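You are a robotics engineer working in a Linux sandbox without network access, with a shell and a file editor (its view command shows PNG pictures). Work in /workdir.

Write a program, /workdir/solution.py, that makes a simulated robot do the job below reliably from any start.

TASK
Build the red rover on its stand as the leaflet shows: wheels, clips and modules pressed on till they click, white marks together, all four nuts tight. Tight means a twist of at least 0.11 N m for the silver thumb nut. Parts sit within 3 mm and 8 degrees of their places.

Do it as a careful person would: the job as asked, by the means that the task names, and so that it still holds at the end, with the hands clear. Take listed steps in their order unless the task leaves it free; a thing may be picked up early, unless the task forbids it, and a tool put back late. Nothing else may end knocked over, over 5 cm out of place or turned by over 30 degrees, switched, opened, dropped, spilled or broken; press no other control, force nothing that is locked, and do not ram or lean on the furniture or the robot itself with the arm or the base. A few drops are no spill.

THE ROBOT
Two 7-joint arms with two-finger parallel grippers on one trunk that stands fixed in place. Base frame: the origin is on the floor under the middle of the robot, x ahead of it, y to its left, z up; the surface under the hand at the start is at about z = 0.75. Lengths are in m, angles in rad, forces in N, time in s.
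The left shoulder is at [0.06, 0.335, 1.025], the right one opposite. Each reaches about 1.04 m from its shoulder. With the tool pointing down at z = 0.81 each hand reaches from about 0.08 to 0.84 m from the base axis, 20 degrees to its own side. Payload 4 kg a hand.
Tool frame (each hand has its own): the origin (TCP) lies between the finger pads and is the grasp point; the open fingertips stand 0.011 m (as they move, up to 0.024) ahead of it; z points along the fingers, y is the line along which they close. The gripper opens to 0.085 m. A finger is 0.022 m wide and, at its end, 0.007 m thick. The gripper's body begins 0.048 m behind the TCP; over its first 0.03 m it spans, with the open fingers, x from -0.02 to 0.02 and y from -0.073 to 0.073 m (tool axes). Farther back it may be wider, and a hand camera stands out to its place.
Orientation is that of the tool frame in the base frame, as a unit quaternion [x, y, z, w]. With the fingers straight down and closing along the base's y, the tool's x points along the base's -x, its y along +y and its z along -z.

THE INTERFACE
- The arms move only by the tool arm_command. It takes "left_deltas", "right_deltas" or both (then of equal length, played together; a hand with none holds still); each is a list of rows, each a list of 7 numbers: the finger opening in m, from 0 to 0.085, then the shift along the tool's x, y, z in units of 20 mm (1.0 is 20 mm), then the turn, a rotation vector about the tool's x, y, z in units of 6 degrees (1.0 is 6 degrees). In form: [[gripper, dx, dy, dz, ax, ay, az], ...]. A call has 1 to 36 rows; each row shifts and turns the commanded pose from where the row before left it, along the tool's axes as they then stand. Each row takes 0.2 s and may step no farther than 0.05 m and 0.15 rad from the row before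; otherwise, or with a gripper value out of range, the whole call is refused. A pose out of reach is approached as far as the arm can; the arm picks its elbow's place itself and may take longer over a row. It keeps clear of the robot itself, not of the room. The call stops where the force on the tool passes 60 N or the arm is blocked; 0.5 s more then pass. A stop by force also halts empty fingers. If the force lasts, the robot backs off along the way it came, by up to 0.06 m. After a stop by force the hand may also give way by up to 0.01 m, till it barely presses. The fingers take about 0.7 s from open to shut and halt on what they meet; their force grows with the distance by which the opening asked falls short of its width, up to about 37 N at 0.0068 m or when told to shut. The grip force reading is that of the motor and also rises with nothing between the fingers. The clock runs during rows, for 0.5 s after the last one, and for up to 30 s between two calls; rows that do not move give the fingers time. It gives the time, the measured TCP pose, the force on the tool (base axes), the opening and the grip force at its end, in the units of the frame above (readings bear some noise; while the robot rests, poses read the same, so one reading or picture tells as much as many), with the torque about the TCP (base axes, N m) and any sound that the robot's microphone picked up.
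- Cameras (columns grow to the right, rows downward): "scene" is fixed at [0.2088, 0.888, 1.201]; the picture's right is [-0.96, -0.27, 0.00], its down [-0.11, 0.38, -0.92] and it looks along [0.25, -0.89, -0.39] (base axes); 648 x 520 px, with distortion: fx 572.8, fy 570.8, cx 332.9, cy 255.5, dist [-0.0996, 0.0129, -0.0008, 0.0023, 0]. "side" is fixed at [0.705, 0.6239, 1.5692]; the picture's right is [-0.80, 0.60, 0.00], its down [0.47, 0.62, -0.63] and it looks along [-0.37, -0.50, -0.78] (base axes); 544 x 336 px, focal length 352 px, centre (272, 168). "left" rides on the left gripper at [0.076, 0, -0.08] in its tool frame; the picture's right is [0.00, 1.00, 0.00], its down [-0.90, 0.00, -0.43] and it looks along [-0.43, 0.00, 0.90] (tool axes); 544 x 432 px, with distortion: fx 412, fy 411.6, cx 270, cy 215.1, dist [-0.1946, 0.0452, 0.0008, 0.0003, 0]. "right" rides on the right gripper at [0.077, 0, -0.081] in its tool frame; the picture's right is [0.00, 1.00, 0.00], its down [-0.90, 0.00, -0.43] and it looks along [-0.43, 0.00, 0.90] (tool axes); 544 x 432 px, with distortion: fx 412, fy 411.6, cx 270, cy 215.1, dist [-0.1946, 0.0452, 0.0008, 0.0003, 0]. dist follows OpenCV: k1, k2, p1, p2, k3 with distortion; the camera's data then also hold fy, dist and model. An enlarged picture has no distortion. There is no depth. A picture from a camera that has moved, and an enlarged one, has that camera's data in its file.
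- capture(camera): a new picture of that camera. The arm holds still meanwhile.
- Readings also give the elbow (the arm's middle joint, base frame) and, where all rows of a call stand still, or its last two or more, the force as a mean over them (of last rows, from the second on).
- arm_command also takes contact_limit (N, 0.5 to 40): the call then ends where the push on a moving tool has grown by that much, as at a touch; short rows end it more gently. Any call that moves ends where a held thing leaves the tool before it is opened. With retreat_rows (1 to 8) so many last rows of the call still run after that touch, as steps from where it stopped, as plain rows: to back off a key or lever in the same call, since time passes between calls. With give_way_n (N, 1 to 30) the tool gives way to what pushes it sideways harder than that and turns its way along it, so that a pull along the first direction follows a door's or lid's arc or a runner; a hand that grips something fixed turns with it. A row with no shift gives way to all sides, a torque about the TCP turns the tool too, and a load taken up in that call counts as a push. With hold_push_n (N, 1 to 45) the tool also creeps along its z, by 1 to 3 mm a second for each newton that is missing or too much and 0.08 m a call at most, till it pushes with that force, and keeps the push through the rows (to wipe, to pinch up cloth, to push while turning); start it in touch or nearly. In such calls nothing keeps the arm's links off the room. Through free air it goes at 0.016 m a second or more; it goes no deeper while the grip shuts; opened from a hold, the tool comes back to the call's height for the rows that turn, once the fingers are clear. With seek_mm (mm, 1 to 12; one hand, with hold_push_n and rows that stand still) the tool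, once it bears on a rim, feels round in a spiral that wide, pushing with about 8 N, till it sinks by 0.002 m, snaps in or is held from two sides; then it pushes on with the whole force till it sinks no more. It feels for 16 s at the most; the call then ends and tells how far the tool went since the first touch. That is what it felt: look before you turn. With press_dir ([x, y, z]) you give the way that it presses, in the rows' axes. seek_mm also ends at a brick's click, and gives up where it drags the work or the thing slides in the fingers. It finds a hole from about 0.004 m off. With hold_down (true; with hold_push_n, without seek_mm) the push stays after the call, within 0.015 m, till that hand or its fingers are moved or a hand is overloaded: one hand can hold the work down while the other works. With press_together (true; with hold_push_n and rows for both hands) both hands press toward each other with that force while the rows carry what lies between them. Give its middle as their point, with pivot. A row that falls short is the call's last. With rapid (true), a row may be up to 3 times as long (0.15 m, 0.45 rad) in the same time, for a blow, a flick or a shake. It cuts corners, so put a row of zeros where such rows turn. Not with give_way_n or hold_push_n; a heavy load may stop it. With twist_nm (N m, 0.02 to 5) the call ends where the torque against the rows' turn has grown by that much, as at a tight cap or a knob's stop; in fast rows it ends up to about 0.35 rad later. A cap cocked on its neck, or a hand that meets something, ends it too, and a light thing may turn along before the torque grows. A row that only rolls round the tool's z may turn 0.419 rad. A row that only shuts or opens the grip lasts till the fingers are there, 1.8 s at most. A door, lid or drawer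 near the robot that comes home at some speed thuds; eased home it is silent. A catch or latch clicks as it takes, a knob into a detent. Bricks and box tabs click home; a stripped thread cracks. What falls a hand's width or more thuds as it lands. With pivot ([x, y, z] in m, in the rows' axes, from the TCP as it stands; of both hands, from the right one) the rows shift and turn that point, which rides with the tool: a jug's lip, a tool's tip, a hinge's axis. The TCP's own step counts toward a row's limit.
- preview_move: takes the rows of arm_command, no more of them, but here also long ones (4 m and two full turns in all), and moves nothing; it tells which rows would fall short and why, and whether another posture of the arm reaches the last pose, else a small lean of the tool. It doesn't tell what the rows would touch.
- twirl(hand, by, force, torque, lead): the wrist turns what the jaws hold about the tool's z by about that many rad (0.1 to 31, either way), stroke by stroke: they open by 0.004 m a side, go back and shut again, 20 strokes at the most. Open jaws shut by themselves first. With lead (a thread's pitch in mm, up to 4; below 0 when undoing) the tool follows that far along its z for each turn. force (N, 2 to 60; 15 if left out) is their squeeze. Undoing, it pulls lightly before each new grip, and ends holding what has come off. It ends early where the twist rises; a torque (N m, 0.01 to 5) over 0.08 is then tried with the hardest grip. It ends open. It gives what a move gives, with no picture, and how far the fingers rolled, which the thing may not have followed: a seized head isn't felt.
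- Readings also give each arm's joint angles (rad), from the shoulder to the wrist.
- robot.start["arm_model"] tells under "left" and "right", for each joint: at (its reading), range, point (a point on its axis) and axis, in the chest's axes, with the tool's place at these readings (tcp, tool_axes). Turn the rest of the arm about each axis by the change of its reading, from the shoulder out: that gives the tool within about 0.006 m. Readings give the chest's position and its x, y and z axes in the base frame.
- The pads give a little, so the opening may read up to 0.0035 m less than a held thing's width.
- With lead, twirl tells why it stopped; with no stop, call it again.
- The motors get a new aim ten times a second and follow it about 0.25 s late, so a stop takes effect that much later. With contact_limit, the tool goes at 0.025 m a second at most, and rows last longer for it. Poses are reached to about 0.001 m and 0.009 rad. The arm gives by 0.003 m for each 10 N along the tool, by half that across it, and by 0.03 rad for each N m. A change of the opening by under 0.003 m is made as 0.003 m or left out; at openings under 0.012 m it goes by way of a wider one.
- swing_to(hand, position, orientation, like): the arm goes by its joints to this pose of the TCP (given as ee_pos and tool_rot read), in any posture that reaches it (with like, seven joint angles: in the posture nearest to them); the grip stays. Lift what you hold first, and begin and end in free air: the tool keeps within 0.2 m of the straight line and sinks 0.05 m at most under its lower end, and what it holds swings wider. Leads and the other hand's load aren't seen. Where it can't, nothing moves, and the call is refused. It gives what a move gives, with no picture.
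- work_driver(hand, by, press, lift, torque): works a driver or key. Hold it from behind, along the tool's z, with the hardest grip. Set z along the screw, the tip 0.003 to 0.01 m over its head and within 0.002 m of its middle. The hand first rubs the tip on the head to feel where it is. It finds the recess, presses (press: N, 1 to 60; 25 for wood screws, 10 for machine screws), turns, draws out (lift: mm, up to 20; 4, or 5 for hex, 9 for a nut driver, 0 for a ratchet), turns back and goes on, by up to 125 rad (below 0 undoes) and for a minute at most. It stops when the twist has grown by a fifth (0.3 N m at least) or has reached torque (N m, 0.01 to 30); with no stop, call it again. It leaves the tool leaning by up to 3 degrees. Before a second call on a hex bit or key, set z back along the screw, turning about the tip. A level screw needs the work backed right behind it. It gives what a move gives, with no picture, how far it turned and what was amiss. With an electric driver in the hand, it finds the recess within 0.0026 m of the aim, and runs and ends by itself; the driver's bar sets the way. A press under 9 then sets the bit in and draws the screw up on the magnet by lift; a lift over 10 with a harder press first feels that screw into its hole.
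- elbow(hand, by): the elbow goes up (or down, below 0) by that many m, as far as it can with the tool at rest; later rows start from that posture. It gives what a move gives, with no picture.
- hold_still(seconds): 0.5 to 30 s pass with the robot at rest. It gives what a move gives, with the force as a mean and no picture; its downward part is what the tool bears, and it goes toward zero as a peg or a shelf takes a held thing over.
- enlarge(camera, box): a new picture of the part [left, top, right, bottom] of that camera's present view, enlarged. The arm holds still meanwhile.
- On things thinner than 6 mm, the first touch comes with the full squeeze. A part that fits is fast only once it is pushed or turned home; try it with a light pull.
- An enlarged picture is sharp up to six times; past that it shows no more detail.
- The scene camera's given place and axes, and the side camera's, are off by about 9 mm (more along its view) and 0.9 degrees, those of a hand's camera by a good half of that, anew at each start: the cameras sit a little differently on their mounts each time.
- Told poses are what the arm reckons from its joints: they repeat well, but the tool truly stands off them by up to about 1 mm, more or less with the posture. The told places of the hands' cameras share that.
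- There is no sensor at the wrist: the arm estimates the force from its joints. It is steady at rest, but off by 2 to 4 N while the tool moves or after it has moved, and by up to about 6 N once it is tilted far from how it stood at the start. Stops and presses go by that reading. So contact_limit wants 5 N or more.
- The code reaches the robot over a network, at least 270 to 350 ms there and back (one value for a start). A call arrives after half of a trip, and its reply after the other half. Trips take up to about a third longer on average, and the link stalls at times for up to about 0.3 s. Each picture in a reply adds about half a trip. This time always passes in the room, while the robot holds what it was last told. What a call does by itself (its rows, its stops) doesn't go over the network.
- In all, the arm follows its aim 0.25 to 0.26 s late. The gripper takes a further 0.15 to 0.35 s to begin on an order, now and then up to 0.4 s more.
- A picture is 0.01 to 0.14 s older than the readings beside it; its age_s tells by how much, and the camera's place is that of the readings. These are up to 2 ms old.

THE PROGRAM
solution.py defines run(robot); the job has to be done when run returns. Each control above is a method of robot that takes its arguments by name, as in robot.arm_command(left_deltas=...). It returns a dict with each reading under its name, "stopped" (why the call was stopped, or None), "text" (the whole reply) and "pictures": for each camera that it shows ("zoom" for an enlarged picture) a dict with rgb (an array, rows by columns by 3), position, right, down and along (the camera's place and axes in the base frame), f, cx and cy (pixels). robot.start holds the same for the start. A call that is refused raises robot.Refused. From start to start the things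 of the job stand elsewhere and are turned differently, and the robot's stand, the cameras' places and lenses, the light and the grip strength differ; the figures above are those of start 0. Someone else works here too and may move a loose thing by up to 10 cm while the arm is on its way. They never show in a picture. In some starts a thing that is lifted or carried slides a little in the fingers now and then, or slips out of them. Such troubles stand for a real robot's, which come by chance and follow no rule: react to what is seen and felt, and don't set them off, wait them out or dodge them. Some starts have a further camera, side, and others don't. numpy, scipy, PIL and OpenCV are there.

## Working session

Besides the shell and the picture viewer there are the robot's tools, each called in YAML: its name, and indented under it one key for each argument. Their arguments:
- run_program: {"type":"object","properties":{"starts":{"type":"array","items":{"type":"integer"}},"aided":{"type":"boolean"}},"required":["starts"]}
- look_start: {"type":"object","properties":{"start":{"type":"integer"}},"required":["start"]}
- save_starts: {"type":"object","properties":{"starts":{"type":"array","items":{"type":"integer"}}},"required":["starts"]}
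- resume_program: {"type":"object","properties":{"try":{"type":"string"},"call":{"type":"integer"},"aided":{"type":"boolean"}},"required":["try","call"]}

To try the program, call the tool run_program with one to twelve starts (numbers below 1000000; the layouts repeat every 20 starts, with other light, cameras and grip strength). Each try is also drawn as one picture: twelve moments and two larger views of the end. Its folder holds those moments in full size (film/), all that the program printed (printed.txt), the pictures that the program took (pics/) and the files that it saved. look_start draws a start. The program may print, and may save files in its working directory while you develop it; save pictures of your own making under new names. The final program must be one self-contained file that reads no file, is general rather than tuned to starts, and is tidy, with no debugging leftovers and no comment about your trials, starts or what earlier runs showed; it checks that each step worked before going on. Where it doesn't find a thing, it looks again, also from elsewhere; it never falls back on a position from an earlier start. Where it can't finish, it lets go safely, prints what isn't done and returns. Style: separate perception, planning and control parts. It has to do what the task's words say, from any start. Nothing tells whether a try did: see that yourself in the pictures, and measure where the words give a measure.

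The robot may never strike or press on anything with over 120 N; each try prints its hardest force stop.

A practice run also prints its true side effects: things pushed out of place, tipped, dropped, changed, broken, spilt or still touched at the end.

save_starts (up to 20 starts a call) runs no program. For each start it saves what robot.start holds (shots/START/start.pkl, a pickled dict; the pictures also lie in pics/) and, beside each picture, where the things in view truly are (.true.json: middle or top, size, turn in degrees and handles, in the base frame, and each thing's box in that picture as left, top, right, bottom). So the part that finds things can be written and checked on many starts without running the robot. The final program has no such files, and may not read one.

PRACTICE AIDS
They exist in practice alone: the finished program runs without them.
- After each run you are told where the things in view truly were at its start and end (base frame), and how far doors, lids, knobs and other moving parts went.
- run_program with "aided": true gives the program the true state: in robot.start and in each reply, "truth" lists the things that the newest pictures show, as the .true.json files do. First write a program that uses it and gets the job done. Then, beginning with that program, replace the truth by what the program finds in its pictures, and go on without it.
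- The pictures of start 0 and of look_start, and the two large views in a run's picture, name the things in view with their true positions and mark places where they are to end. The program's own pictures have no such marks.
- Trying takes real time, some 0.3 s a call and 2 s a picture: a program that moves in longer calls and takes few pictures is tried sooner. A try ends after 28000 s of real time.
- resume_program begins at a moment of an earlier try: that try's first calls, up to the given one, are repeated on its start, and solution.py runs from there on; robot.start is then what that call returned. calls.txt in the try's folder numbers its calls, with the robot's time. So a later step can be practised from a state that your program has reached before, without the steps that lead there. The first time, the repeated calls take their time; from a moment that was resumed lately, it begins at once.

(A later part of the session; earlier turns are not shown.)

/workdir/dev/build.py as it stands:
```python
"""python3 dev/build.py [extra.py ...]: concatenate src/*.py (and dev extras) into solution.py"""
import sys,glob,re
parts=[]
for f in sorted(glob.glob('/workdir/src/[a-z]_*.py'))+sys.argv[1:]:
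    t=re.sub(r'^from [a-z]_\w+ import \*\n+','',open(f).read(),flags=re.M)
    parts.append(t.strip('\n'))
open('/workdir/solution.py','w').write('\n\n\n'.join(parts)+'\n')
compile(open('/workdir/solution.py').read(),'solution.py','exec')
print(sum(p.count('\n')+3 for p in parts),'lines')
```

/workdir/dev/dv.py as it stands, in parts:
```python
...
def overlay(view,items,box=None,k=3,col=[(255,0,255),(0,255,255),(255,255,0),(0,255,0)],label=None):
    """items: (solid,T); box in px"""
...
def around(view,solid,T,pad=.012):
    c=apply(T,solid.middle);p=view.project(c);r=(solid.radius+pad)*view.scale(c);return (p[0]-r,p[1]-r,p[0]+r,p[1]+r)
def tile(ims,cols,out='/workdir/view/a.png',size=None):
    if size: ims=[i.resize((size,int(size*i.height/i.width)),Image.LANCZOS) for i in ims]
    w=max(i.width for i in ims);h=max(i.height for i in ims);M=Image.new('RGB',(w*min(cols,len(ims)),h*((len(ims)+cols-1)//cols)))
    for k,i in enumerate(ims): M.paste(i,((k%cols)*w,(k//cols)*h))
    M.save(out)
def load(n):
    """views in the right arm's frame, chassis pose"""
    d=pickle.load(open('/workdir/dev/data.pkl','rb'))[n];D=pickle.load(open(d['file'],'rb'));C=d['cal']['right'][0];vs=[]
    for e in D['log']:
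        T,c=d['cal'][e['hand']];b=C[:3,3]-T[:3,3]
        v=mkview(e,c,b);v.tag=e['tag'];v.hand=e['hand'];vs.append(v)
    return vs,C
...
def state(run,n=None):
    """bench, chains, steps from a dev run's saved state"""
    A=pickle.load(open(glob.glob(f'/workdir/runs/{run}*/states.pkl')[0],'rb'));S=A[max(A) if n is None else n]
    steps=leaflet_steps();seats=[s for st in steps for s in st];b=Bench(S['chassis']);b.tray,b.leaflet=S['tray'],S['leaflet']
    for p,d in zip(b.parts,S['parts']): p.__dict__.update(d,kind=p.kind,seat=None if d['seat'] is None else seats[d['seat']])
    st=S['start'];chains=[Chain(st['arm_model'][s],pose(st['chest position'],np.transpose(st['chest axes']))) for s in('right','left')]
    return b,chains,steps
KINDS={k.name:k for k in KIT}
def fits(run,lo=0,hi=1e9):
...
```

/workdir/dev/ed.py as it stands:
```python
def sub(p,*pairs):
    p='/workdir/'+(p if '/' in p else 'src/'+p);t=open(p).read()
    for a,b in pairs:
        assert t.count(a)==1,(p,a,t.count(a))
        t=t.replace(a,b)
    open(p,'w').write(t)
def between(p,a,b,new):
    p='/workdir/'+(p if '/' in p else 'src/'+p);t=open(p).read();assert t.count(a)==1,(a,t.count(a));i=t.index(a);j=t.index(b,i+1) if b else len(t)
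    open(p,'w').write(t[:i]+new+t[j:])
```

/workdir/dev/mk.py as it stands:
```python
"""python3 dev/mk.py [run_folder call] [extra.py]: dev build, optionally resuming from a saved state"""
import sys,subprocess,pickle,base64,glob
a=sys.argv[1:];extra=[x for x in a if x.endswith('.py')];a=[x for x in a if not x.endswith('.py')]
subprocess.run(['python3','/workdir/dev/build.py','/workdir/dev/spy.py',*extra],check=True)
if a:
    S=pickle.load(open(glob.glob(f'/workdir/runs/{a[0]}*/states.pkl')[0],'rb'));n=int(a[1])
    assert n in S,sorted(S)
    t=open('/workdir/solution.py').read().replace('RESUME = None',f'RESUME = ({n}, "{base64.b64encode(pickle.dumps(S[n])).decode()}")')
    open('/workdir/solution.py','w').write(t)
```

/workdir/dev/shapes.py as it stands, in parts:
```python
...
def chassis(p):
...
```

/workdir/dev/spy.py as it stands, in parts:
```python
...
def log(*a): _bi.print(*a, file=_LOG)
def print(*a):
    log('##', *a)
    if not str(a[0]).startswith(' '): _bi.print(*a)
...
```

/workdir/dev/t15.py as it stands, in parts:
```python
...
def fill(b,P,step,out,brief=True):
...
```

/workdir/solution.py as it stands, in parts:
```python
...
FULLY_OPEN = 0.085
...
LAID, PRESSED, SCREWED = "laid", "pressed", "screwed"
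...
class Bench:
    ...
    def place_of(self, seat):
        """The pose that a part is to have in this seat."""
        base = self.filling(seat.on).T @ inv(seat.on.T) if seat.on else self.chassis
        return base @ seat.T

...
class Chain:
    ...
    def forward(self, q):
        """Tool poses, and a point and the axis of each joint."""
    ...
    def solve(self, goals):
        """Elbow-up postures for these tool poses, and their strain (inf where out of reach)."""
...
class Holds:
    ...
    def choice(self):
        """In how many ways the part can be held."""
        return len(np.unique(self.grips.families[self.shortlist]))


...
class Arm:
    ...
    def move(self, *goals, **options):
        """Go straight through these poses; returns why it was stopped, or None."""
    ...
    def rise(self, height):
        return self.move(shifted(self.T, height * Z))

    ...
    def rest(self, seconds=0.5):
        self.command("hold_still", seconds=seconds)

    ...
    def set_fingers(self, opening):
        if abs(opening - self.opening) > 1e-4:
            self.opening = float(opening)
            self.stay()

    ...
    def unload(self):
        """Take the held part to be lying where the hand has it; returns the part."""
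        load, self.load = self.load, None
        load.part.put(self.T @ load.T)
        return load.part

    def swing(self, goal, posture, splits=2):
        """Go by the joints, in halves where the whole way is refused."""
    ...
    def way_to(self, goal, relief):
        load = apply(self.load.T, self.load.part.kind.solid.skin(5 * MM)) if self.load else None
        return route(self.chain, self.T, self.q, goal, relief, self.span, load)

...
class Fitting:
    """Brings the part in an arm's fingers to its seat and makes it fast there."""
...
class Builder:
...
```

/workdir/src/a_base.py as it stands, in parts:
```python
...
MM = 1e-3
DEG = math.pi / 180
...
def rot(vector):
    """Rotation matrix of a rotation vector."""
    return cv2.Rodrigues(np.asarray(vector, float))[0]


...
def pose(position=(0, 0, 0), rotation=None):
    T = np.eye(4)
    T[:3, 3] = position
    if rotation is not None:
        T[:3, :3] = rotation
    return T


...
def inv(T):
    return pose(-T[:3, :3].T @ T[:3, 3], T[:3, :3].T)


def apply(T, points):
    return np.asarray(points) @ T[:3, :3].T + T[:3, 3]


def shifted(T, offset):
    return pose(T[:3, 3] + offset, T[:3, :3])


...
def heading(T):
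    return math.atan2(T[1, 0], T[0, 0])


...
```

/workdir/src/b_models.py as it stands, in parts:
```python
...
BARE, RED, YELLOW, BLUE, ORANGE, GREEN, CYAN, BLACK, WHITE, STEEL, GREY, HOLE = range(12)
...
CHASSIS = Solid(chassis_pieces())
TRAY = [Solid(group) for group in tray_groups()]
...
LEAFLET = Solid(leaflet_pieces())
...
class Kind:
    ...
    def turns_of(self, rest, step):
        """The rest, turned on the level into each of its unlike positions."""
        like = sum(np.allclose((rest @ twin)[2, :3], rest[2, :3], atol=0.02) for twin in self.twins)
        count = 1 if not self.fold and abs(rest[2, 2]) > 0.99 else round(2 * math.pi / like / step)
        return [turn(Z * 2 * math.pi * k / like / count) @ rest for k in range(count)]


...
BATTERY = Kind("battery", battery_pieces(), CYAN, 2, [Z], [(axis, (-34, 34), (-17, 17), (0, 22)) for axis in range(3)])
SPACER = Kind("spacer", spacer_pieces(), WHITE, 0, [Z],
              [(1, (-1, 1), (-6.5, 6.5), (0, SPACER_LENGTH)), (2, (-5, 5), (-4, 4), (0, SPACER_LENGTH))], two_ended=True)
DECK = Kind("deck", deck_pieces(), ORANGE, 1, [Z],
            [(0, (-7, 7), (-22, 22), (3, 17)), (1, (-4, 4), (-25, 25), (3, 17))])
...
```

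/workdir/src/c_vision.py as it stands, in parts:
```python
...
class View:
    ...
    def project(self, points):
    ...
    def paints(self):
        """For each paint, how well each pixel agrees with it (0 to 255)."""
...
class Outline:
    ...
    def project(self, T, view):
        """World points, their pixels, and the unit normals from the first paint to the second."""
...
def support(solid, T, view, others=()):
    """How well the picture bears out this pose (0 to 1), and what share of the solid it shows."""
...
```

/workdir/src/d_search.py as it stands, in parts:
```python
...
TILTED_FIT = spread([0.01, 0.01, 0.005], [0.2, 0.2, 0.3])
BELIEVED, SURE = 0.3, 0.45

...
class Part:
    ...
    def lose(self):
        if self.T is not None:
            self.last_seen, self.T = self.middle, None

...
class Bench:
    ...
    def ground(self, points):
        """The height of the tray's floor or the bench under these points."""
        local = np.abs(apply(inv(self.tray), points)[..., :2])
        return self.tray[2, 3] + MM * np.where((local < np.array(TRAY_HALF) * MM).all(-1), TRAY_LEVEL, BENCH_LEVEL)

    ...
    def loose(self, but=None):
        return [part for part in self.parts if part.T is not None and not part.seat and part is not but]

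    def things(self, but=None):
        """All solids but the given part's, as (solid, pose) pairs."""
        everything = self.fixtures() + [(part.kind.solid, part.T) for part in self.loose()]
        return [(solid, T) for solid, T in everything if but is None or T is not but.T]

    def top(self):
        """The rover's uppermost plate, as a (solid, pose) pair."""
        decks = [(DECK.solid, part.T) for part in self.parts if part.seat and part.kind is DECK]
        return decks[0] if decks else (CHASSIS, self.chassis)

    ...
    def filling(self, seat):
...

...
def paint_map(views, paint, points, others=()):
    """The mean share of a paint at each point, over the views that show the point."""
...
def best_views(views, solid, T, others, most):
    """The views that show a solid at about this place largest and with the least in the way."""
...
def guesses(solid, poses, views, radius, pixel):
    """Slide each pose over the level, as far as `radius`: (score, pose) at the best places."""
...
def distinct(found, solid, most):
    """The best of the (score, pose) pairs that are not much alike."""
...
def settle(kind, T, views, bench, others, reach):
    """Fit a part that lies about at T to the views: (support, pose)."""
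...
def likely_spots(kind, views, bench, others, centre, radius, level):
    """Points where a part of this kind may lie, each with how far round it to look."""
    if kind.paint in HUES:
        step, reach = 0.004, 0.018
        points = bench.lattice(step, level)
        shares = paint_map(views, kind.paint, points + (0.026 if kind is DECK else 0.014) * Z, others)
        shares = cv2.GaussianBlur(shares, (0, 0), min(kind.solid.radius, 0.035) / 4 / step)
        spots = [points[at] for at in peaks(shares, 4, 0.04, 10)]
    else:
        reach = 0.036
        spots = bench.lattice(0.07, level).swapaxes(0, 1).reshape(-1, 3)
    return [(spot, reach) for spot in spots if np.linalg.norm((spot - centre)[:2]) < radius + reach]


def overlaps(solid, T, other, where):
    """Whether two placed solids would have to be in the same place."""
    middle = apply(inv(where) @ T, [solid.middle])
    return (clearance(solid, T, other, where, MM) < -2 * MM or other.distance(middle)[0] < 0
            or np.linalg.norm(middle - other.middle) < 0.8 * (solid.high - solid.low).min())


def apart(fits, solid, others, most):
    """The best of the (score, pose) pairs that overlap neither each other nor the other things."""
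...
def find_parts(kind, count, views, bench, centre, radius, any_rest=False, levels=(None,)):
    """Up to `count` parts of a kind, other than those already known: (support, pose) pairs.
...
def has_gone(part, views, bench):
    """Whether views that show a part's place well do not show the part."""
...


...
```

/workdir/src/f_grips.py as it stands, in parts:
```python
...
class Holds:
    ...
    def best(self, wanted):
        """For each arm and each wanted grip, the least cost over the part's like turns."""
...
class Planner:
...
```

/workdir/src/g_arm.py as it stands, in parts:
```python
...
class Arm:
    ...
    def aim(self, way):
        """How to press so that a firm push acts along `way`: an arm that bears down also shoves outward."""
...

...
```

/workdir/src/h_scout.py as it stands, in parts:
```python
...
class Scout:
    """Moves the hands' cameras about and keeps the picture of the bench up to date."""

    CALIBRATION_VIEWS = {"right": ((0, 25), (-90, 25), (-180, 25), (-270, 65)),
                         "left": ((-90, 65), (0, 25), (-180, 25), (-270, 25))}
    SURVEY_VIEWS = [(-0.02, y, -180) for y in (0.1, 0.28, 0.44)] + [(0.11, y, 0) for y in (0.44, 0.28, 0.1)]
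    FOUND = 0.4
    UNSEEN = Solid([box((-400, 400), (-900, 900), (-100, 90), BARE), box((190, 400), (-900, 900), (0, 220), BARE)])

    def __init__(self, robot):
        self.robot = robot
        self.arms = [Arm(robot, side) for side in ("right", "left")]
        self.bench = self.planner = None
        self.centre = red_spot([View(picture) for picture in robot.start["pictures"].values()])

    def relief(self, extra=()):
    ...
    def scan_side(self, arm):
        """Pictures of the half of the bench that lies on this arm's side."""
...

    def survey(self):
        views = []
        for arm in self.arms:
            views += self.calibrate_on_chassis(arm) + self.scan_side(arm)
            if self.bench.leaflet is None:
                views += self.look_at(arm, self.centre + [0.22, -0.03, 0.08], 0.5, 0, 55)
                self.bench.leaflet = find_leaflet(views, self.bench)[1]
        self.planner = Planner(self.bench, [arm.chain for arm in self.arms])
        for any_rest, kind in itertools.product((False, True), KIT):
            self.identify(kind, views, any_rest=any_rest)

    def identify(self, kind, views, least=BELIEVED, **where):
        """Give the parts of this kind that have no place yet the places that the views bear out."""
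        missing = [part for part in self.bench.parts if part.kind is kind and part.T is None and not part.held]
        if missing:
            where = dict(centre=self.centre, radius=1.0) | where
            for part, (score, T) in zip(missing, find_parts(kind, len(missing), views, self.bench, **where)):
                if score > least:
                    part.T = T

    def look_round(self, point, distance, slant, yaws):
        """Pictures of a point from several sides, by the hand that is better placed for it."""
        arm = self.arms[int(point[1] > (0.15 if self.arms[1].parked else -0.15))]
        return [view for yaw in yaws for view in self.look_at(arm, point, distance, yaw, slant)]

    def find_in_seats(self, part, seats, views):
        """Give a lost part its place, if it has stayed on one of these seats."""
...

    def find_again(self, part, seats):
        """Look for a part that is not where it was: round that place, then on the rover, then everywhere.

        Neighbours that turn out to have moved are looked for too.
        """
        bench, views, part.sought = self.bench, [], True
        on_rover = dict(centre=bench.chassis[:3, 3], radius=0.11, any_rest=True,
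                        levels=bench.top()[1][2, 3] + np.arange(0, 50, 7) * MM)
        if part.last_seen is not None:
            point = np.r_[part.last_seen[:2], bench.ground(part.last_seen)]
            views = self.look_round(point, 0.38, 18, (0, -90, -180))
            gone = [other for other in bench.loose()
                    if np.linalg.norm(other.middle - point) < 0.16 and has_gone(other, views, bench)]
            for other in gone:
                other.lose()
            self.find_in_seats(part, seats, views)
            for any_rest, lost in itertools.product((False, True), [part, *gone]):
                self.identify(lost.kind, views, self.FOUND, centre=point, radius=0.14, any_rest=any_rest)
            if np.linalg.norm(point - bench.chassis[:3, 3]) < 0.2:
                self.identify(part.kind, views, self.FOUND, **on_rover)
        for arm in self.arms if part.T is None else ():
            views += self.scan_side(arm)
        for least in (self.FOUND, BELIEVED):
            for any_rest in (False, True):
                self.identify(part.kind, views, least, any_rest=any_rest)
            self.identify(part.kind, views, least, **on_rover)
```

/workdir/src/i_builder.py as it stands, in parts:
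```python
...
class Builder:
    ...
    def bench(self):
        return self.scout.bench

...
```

```bash
cd /workdir/dev && export OMP_NUM_THREADS=1 && cat > t39.py <<'E'
"""t39.py run state kind lo hi : search on the rover"""
from t15 import *
run=sys.argv[1];b,chains,steps=state(run,int(sys.argv[2]));kind=KINDS[sys.argv[3]]
views=[f[2] for f in fits(run,int(sys.argv[4]),int(sys.argv[5])) if f[0]=='pic']
part=next(p for p in b.parts if p.kind is kind and not p.seat and (p.T is None or kind is BATTERY));part.T=None
print('gone',[(p.kind.name,has_gone(p,views,b)) for p in b.loose()])
t=time.time();R=find_parts(kind,1,views,b,centre=b.chassis[:3,3],radius=.11,any_rest=True,levels=b.top()[1][2,3]+np.arange(0,50,7)*MM)
for s,T in R: print(s,inv(b.chassis)@T,time.time()-t)
tile([overlay(v,[(kind.solid,T)],around(v,kind.solid,T,.03),3) for v in views],3,size=420)
part.T=T;P=Planner(b,chains);out=[];step=next(s for s in steps if any(not b.filling(x) for x in s));fill(b,P,step,out,False);print(out)
E
python3 t39.py 022_start43 294 battery 311 317
```

```text
gone [('deck', False), ('controller', False), ('line sensor', False), ('sonar', False), ('beacon', False), ('spacer', False), ('spacer', False), ('spacer', False), ('spacer', False), ('nut', False), ('nut', False), ('nut', False), ('nut', False)]
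0.1684395619558743 [[ 1.     0.003 -0.024  0.026]
 [ 0.002 -1.    -0.014 -0.002]
 [-0.024  0.014 -1.     0.03 ]
 [ 0.     0.     0.     1.   ]] 9.939486265182495
['line  R 2.9 w48 0>0', 'batte* L 7.4 w34 31^>60v (9s)', 'batte L 2.4 w34 60v>30^']
```

View /workdir/view/a.png

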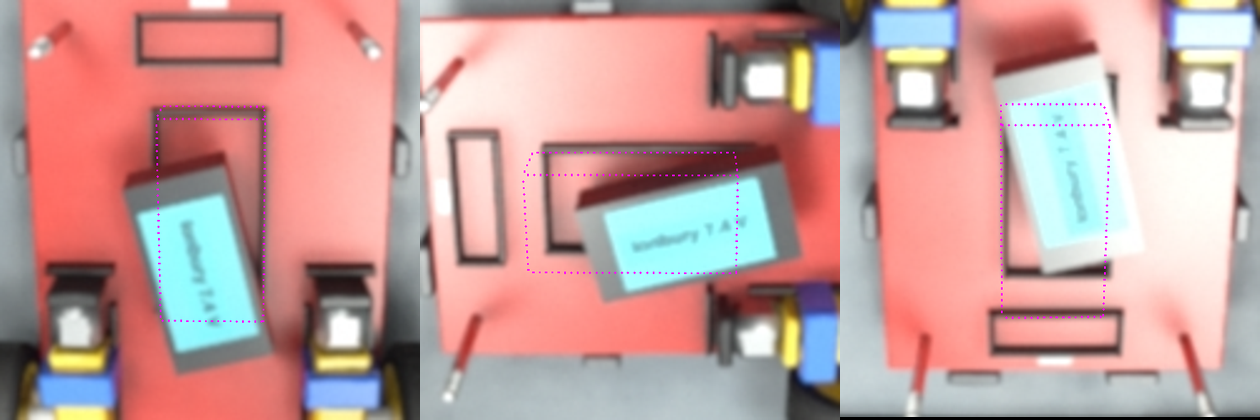

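```bash
cd /workdir/dev && export OMP_NUM_THREADS=1 && python3 - <<'E'
from ed import *
sub('d_search.py',
('''        shares = paint_map(views, kind.paint, points + (0.026 if kind is DECK else 0.014) * Z, others)
''','''        masks = [(solid, T) for solid, T in others if level is None or solid is LEAFLET or kind.paint in solid.paints]
        shares = paint_map(views, kind.paint, points + (0.026 if kind is DECK else 0.014) * Z, masks)
'''))
E
python3 build.py; python3 t39.py 022_start43 294 battery 311 317
```

```text
2541 lines
gone [('deck', False), ('controller', False), ('line sensor', False), ('sonar', False), ('beacon', False), ('spacer', False), ('spacer', False), ('spacer', False), ('spacer', False), ('nut', False), ('nut', False), ('nut', False), ('nut', False)]
0.1684395619558743 [[ 1.     0.003 -0.024  0.026]
 [ 0.002 -1.    -0.014 -0.002]
 [-0.024  0.014 -1.     0.03 ]
 [ 0.     0.     0.     1.   ]] 11.473150730133057
['line  R 2.9 w48 0>0', 'batte* L 7.4 w34 31^>60v (9s)', 'batte L 2.4 w34 60v>30^']
```

```bash
cd /workdir/dev && export OMP_NUM_THREADS=1 && cat > t40.py <<'E'
from t15 import *
run='022_start43';b,chains,steps=state(run,294);kind=BATTERY
views=[f[2] for f in fits(run,311,317) if f[0]=='pic']
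part=next(p for p in b.parts if p.kind is kind);part.T=None
tall=[(o,T) for o,T in b.things() if o not in TRAY]
for lv in b.top()[1][2,3]+np.arange(0,50,7)*MM:
    print(lv,[ (apply(inv(b.chassis),s)*1e3).round() for s,r in likely_spots(kind,views,b,tall,b.chassis[:3,3],.11,lv)])
for v in views:
    p=v.project(apply(b.chassis,[[0,-.008,.029],[.01,-.008,.029]])).astype(int)
    for u,w in p: print(v.rgb[w,u],cv2.cvtColor(v.smooth,cv2.COLOR_RGB2HSV)[w,u],v.paints[CYAN][w,u])
E
python3 t40.py
```

```text
0.7800625784575843 [array([8., 7., 0.])]
0.7870625784575843 [array([4., 3., 7.])]
0.7940625784575843 [array([ 8.,  3., 14.])]
0.8010625784575843 [array([ 8.,  3., 21.])]
0.8080625784575843 [array([ 8.,  3., 28.])]
0.8150625784575843 [array([ 8., -1., 35.])]
0.8220625784575843 [array([ 8., -1., 42.])]
0.8290625784575844 [array([12., -5., 49.])]
[154 251 255] [181.946   0.395   0.998] 255
[159 254 255] [180.652   0.375   1.   ] 255
[170 254 255] [180.188   0.332   0.999] 255
[174 255 255] [180.094   0.319   0.999] 234
[214 255 255] [180.082   0.163   1.   ] 0
[213 255 255] [179.959   0.161   0.999] 0
```

```bash
cd /workdir/dev && export OMP_NUM_THREADS=1 && cat >> t40.py <<'E'
solid=kind.solid
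for yaw in (-14,14):
  T0=b.chassis@pose([.004,.004,.007],rot(yaw*DEG*Z))
  s,T=settle(kind,T0,views,b,tall,.008);print(s,(inv(b.chassis)@T)[:3,3],[support(solid,T,v,tall) for v in views],heading(inv(b.chassis)@T)/DEG,T[2,:3])
pixel=max(solid.radius/16,1.2*MM)
poses = [T for rest in kind.rests for T in kind.turns_of(rest, min(15 * DEG, 3.2 * pixel / solid.radius))];print(len(poses))
for lv in b.top()[1][2,3]+np.arange(0,22,7)*MM:
    for spot,reach in likely_spots(kind,views,b,tall,b.chassis[:3,3],.11,lv):
        seeing = best_views(views, solid, shifted(poses[0], spot), tall, 2)
        for s,T in distinct(guesses(solid, [shifted(T, spot) for T in poses], seeing, reach, pixel), solid, 5):
            L=inv(b.chassis)@T;print(round(s,2),apply(L,solid.middle)*1e3,L[2,:3],round(heading(L)/DEG),[views.index(v) for v in seeing])
E
python3 t40.py | tail -24
```

```text
[213 255 255] [179.959   0.161   0.999] 0
0.10269741878757124 [0.003 0.    0.007] [(0.15325315917315038, 1.0), (0.1550797925829788, 1.0), (0.11975930460658457, 1.0)] -9.463999596130781 [-0.14  -0.096  0.986]
0.3873961981478467 [0.007 0.004 0.007] [(0.5209273550996708, 1.0), (0.5352052670986293, 1.0), (0.22605597224524007, 1.0)] 13.726277436864953 [0.013 0.037 0.999]
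94
0.35 [ 0.574  2.042 11.052] [-0.    -0.001  1.   ] -169 [2, 0]
0.27 [10.471  4.516 11.057] [ 0.    -0.001 -1.   ] 11 [2, 0]
0.25 [15.419 -2.907 11.052] [ 0.    -0.001 -1.   ] 0 [2, 0]
0.25 [12.943 -0.438 17.003] [ 0.001  1.    -0.001] 17 [2, 0]
0.25 [10.464 -7.876 33.996] [-1.     0.    -0.001] 72 [2, 0]
0.37 [ 6.469  2.983 18.055] [-0.    -0.001  1.   ] -169 [2, 0]
0.27 [ 3.995  2.984 18.054] [ 0.    -0.001 -1.   ] 11 [2, 0]
0.26 [ 8.943 -1.965 18.051] [ 0.    -0.001 -1.   ] 0 [2, 0]
0.25 [13.89   0.504 24.005] [-0.     1.     0.001] -168 [2, 0]
0.24 [13.889 -1.97  24.002] [ 0.     1.    -0.001] 6 [2, 0]
0.37 [10.467  2.977 25.056] [-0.    -0.001  1.   ] -169 [2, 0]
0.28 [ 7.993  2.977 25.055] [ 0.    -0.001 -1.   ] 11 [2, 0]
0.25 [10.467 -1.971 25.051] [ 0.    -0.001 -1.   ] 0 [2, 0]
0.24 [ 5.517 -1.977 31.   ] [ 0.001  1.    -0.001] 17 [2, 0]
0.23 [12.939  0.497 31.004] [-0.     1.     0.001] -168 [2, 0]
0.33 [12.939  2.971 32.057] [-0.    -0.001  1.   ] -169 [2, 0]
0.26 [12.939 -1.978 32.052] [ 0.    -0.001 -1.   ] 0 [2, 0]
0.25 [10.465  2.971 32.056] [ 0.    -0.001 -1.   ] 11 [2, 0]
0.22 [ 3.04  -1.983 37.999] [ 0.001  1.    -0.001] 17 [2, 0]
0.22 [ 7.989  0.491 38.003] [-0.     1.     0.001] -168 [2, 0]
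```

```bash
cd /workdir/dev && export OMP_NUM_THREADS=1 && python3 - <<'E'
from ed import *
sub('d_search.py',
('''            or np.linalg.norm(middle - other.middle) < 0.8 * (solid.high - solid.low).min())''',
'''            or (other is not CHASSIS and np.linalg.norm(middle - other.middle) < 0.8 * (solid.high - solid.low).min()))'''),
('BELIEVED, SURE = 0.3, 0.45','BELIEVED, FOUND, SURE = 0.3, 0.4, 0.45'))
sub('h_scout.py',('    FOUND = 0.4\n',''),
('''            self.identify(kind, views, any_rest=any_rest)
''','''            self.identify(kind, [dict(views=views, centre=self.centre, radius=1.0, any_rest=any_rest)])
'''))
between('h_scout.py','    def identify(','    def look_round(','''    def identify(self, kind, searches, least=BELIEVED):
        """Give the parts of this kind that have no place yet the places that the searches bear out best."""
        missing, fits = [part for part in self.bench.parts if part.kind is kind and part.T is None and not part.held], []
        for search in searches if missing else ():
            fits = apart(fits + find_parts(kind, len(missing), bench=self.bench, **search), kind.solid, [], len(missing))
            if len(fits) == len(missing) and fits[-1][0] > FOUND:
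                break
        for part, (score, T) in zip(missing, fits):
            if score > least:
                part.T = T

''')
between('h_scout.py','    def find_again(',None,'''    def searches_round(self, point, radius, views):
        """Searches for a part near a point: lying as usual, lying anyhow, and fallen onto the rover."""
        searches = [dict(views=views, centre=point, radius=radius, any_rest=any_rest) for any_rest in (False, True)]
        top = self.bench.top()[1][:3, 3]
        if np.linalg.norm((point - top)[:2]) < radius + 0.06:
            searches.append(dict(views=views, centre=top, radius=0.11, any_rest=True,
                                 levels=top[2] + np.arange(0, 50, 7) * MM))
        return searches

    def searches_everywhere(self, views):
        yield from self.searches_round(self.centre, 1.0, views + [view for arm in self.arms for view in self.scan_side(arm)])

    def find_again(self, part, seats):
        """Look for a part that is not where it was, first round that place, and for neighbours that have moved too."""
        bench, views, nearby, part.sought = self.bench, [], [], True
        if part.last_seen is not None:
            point = np.r_[part.last_seen[:2], bench.ground(part.last_seen)]
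            views = self.look_round(point, 0.38, 18, (0, -90, -180))
            nearby = self.searches_round(point, 0.14, views)
            for other in bench.loose():
                if np.linalg.norm(other.middle - point) < 0.16 and has_gone(other, views, bench):
                    other.lose()
                    self.identify(other.kind, nearby[:2], FOUND)
            self.find_in_seats(part, seats, views)
        self.identify(part.kind, itertools.chain(nearby, self.searches_everywhere(views)))
''')
E
python3 build.py; python3 t39.py 022_start43 294 battery 311 317; sed -n '/def find_in_seats/,/def searches_round/p' ../src/h_scout.py; cat t25.py
```

```text
2541 lines
gone [('deck', False), ('controller', False), ('line sensor', False), ('sonar', False), ('beacon', False), ('spacer', False), ('spacer', False), ('spacer', False), ('spacer', False), ('nut', False), ('nut', False), ('nut', False), ('nut', False)]
0.3823431965134624 [[-0.971  0.238 -0.005  0.007]
 [-0.237 -0.971 -0.04   0.003]
 [-0.014 -0.038  0.999  0.007]
 [ 0.     0.     0.     1.   ]] 10.67629861831665
['batte R 0.6 w68 2>0', 'line  R 2.6 w16 15^>15^']
    def find_in_seats(self, part, seats, views):
        """Give a lost part its place, if it has stayed on one of these seats."""
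        others = self.bench.things()
        fits = [seen_in_seat(seat, views, self.bench, others, raised) for seat in seats if seat.kind is part.kind
                for raised in np.arange(0, min(seat.depth, 0.023) + MM, 2.5 * MM)]
        score, T = best_of(fits)
        if score > 1.2 * BELIEVED and not any(overlaps(part.kind.solid, T, other.kind.solid, other.T)
                                              for other in self.bench.loose()):
            part.T = T

    def searches_round(self, point, radius, views):
"""detection on saved surveys: python3 t25.py run_or_layout..."""
from dv import *
from t13 import NAMES
for r in sys.argv[1:]:
    if r.isdigit():
        n=int(r);vs,C=load(n);b=Bench(C);b.leaflet=find_leaflet(vs,b)[1]
    else:
        vs,b,ch=survey(r);n=int(r.split('start')[1])
        for p in b.parts: p.T=None
    tr=truth(n);out='';t=time.time()
    for k,c in KIT.items():
        f=find_parts(k,c,vs,b);out+=' '+k.name[:3]
        for (s,T),p in zip(f,[p for p in b.parts if p.kind is k]):
            m=apply(T,k.solid.middle);e=[m-x['centre'] for x in tr if NAMES[x['name']] is k];e=min(np.linalg.norm(x[:2]) for x in e)*1e3 if e else 0
            tilt=min(k.tipped(T,r) for r in k.rests)/DEG
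            out+=f' {s*100:.0f}'+(f'!e{e:.0f}' if e>2 else '')+(f'/t{tilt:.0f}' if tilt>2 else '');p.T=T
        if len(f)<c: out+=' MISSING'
    print(n,out,'%.0fs'%(time.time()-t),flush=True)
    pickle.dump([p.T for p in b.parts]+[b.leaflet,b.chassis],open(f'/workdir/dev/seen{n}.pkl','wb'))
```

```bash
cd /workdir && tail -qn1 runs/022_*/log.txt
```

```text
real 5 s, cpu 1 s, rss 168
real 2648 s, cpu 674 s, rss 369
real 4391 s, cpu 143 s, rss 282
real 4738 s, cpu 181 s, rss 283
real 1993 s, cpu 146 s, rss 304
real 4448 s, cpu 145 s, rss 279
real 4344 s, cpu 186 s, rss 270
real 4081 s, cpu 168 s, rss 310
real 3877 s, cpu 129 s, rss 279
real 2534 s, cpu 573 s, rss 421
real 2082 s, cpu 114 s, rss 270
real 4124 s, cpu 143 s, rss 280
```

```bash
cd /workdir/dev && export OMP_NUM_THREADS=1 && cat > e2.py <<'E'
FAILS = 16
_wrap0 = _wrap
def _wrap():
    _wrap0()
    rng = np.random.default_rng(int(abs(SPY.start['left_ee_pos'][0]) * 1e4) + SEED); left = [5]
    def drop(arm, why):
        left[0] -= 1
        log('## DROP', arm.load.part.kind.name, why, apply(arm.T @ arm.load.T, arm.load.part.kind.solid.middle) / MM)
        arm.set_fingers(min(FULLY_OPEN, arm.load.width + 8 * MM)); arm.set_fingers(0); arm.rest()
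    def travel(self, goal, relief, stops=None, f=Arm.travel):
        if not (self.load and left[0] and rng.random() < 0.22): return f(self, goal, relief, stops)
        mode = rng.choice(['lift', 'mid', 'end', 'end'])
        way = self.way_to(goal, relief)
        if mode == 'lift' or not way: self.rise(rng.uniform(.02, .09))
        elif mode == 'mid':
            self.move(way[0]); q = self.q + rng.uniform(.3, .9) * (self.chain.solve(way[1])[0][0] - self.q)
            self.swing(shifted(self.chain.forward(q)[0][0], self.bias), q)
        else: f(self, goal, relief, way)
        self.parked = False
        drop(self, mode)
        return f(self, goal, relief)
    Arm.travel = travel
    def tighten(self):
        self.arm.unload(); self.arm.set_fingers(self.load.width + 8 * MM)
    Fitting.tighten = tighten
    def inspect(self, arm, part, seat, f=Builder.inspect):
        if seat.fixing != SCREWED: return f(self, arm, part, seat)
        part.T, part.seat = shifted(self.bench.place_of(seat), 4 * MM * Z), seat
    Builder.inspect = inspect
SEED = 0
E
python3 mk.py dev/e2.py 2>&1 || (cd .. && python3 dev/mk.py dev/e2.py); cd .. && python3 -m pyflakes solution.py 2>&1 | head; python3 -c "import solution"; tail -5 solution.py
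```

```text
Traceback (most recent call last):
  File "/workdir/dev/build.py", line 5, in <module>
    t=re.sub(r'^from [a-z]_\w+ import \*\n+','',open(f).read(),flags=re.M)
                                                ~~~~^^^
FileNotFoundError: [Errno 2] No such file or directory: 'dev/e2.py'
Traceback (most recent call last):
  File "/workdir/dev/mk.py", line 4, in <module>
    subprocess.run(['python3','/workdir/dev/build.py','/workdir/dev/spy.py',*extra],check=True)
    ~~~~~~~~~~~~~~^^^^^^^^^^^^^^^^^^^^^^^^^^^^^^^^^^^^^^^^^^^^^^^^^^^^^^^^^^^^^^^^^^^^^^^^^^^^^
subprocess.CalledProcessError: Command '['python3', '/workdir/dev/build.py', '/workdir/dev/spy.py', 'dev/e2.py']' returned non-zero exit status 1.
2699 lines
python3.13: No module named pyflakes
    def inspect(self, arm, part, seat, f=Builder.inspect):
        if seat.fixing != SCREWED: return f(self, arm, part, seat)
        part.T, part.seat = shifted(self.bench.place_of(seat), 4 * MM * Z), seat
    Builder.inspect = inspect
SEED = 0
```

```bash
cd /workdir/dev && export OMP_NUM_THREADS=1 && cat > t41.py <<'E'
from t15 import *
run='022_start43';b,chains,steps=state(run,294)
class R: Refused=Exception
r=R();r.start=pickle.load(open('../shots/3/start.pkl','rb'));S=Scout(r);S.bench=b;S.planner=Planner(b,chains)
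P=[f for f in fits(run,311,355) if f[0]=='pic']
S.look_round=lambda *a:[f[2] for f in P[:3]]
S.scan_side=lambda arm:[f[2] for f in (P[3:9] if arm.side=='right' else P[9:15])]
part=next(p for p in b.parts if p.kind is BATTERY);part.lose();part.last_seen=b.chassis[:3,3]
sp=next(p for p in b.loose() if p.kind is SPACER);T=sp.T;sp.T=shifted(b.chassis,[.0,.11,-.025])
t=time.time();S.find_again(part,steps[3]);print(part.T,sp.T,time.time()-t)
print(S.arms[0].aim(-Z),S.arms[0].T[:3,3])
E
python3 t41.py
```

```text
[[ 0.971 -0.241 -0.008  0.454]
 [ 0.241  0.97   0.032 -0.034]
 [-0.    -0.033  0.999  0.787]
 [ 0.     0.     0.     1.   ]] None 33.73863911628723
[-0.165 -0.107 -0.981] [ 0.452 -0.083  1.097]
```

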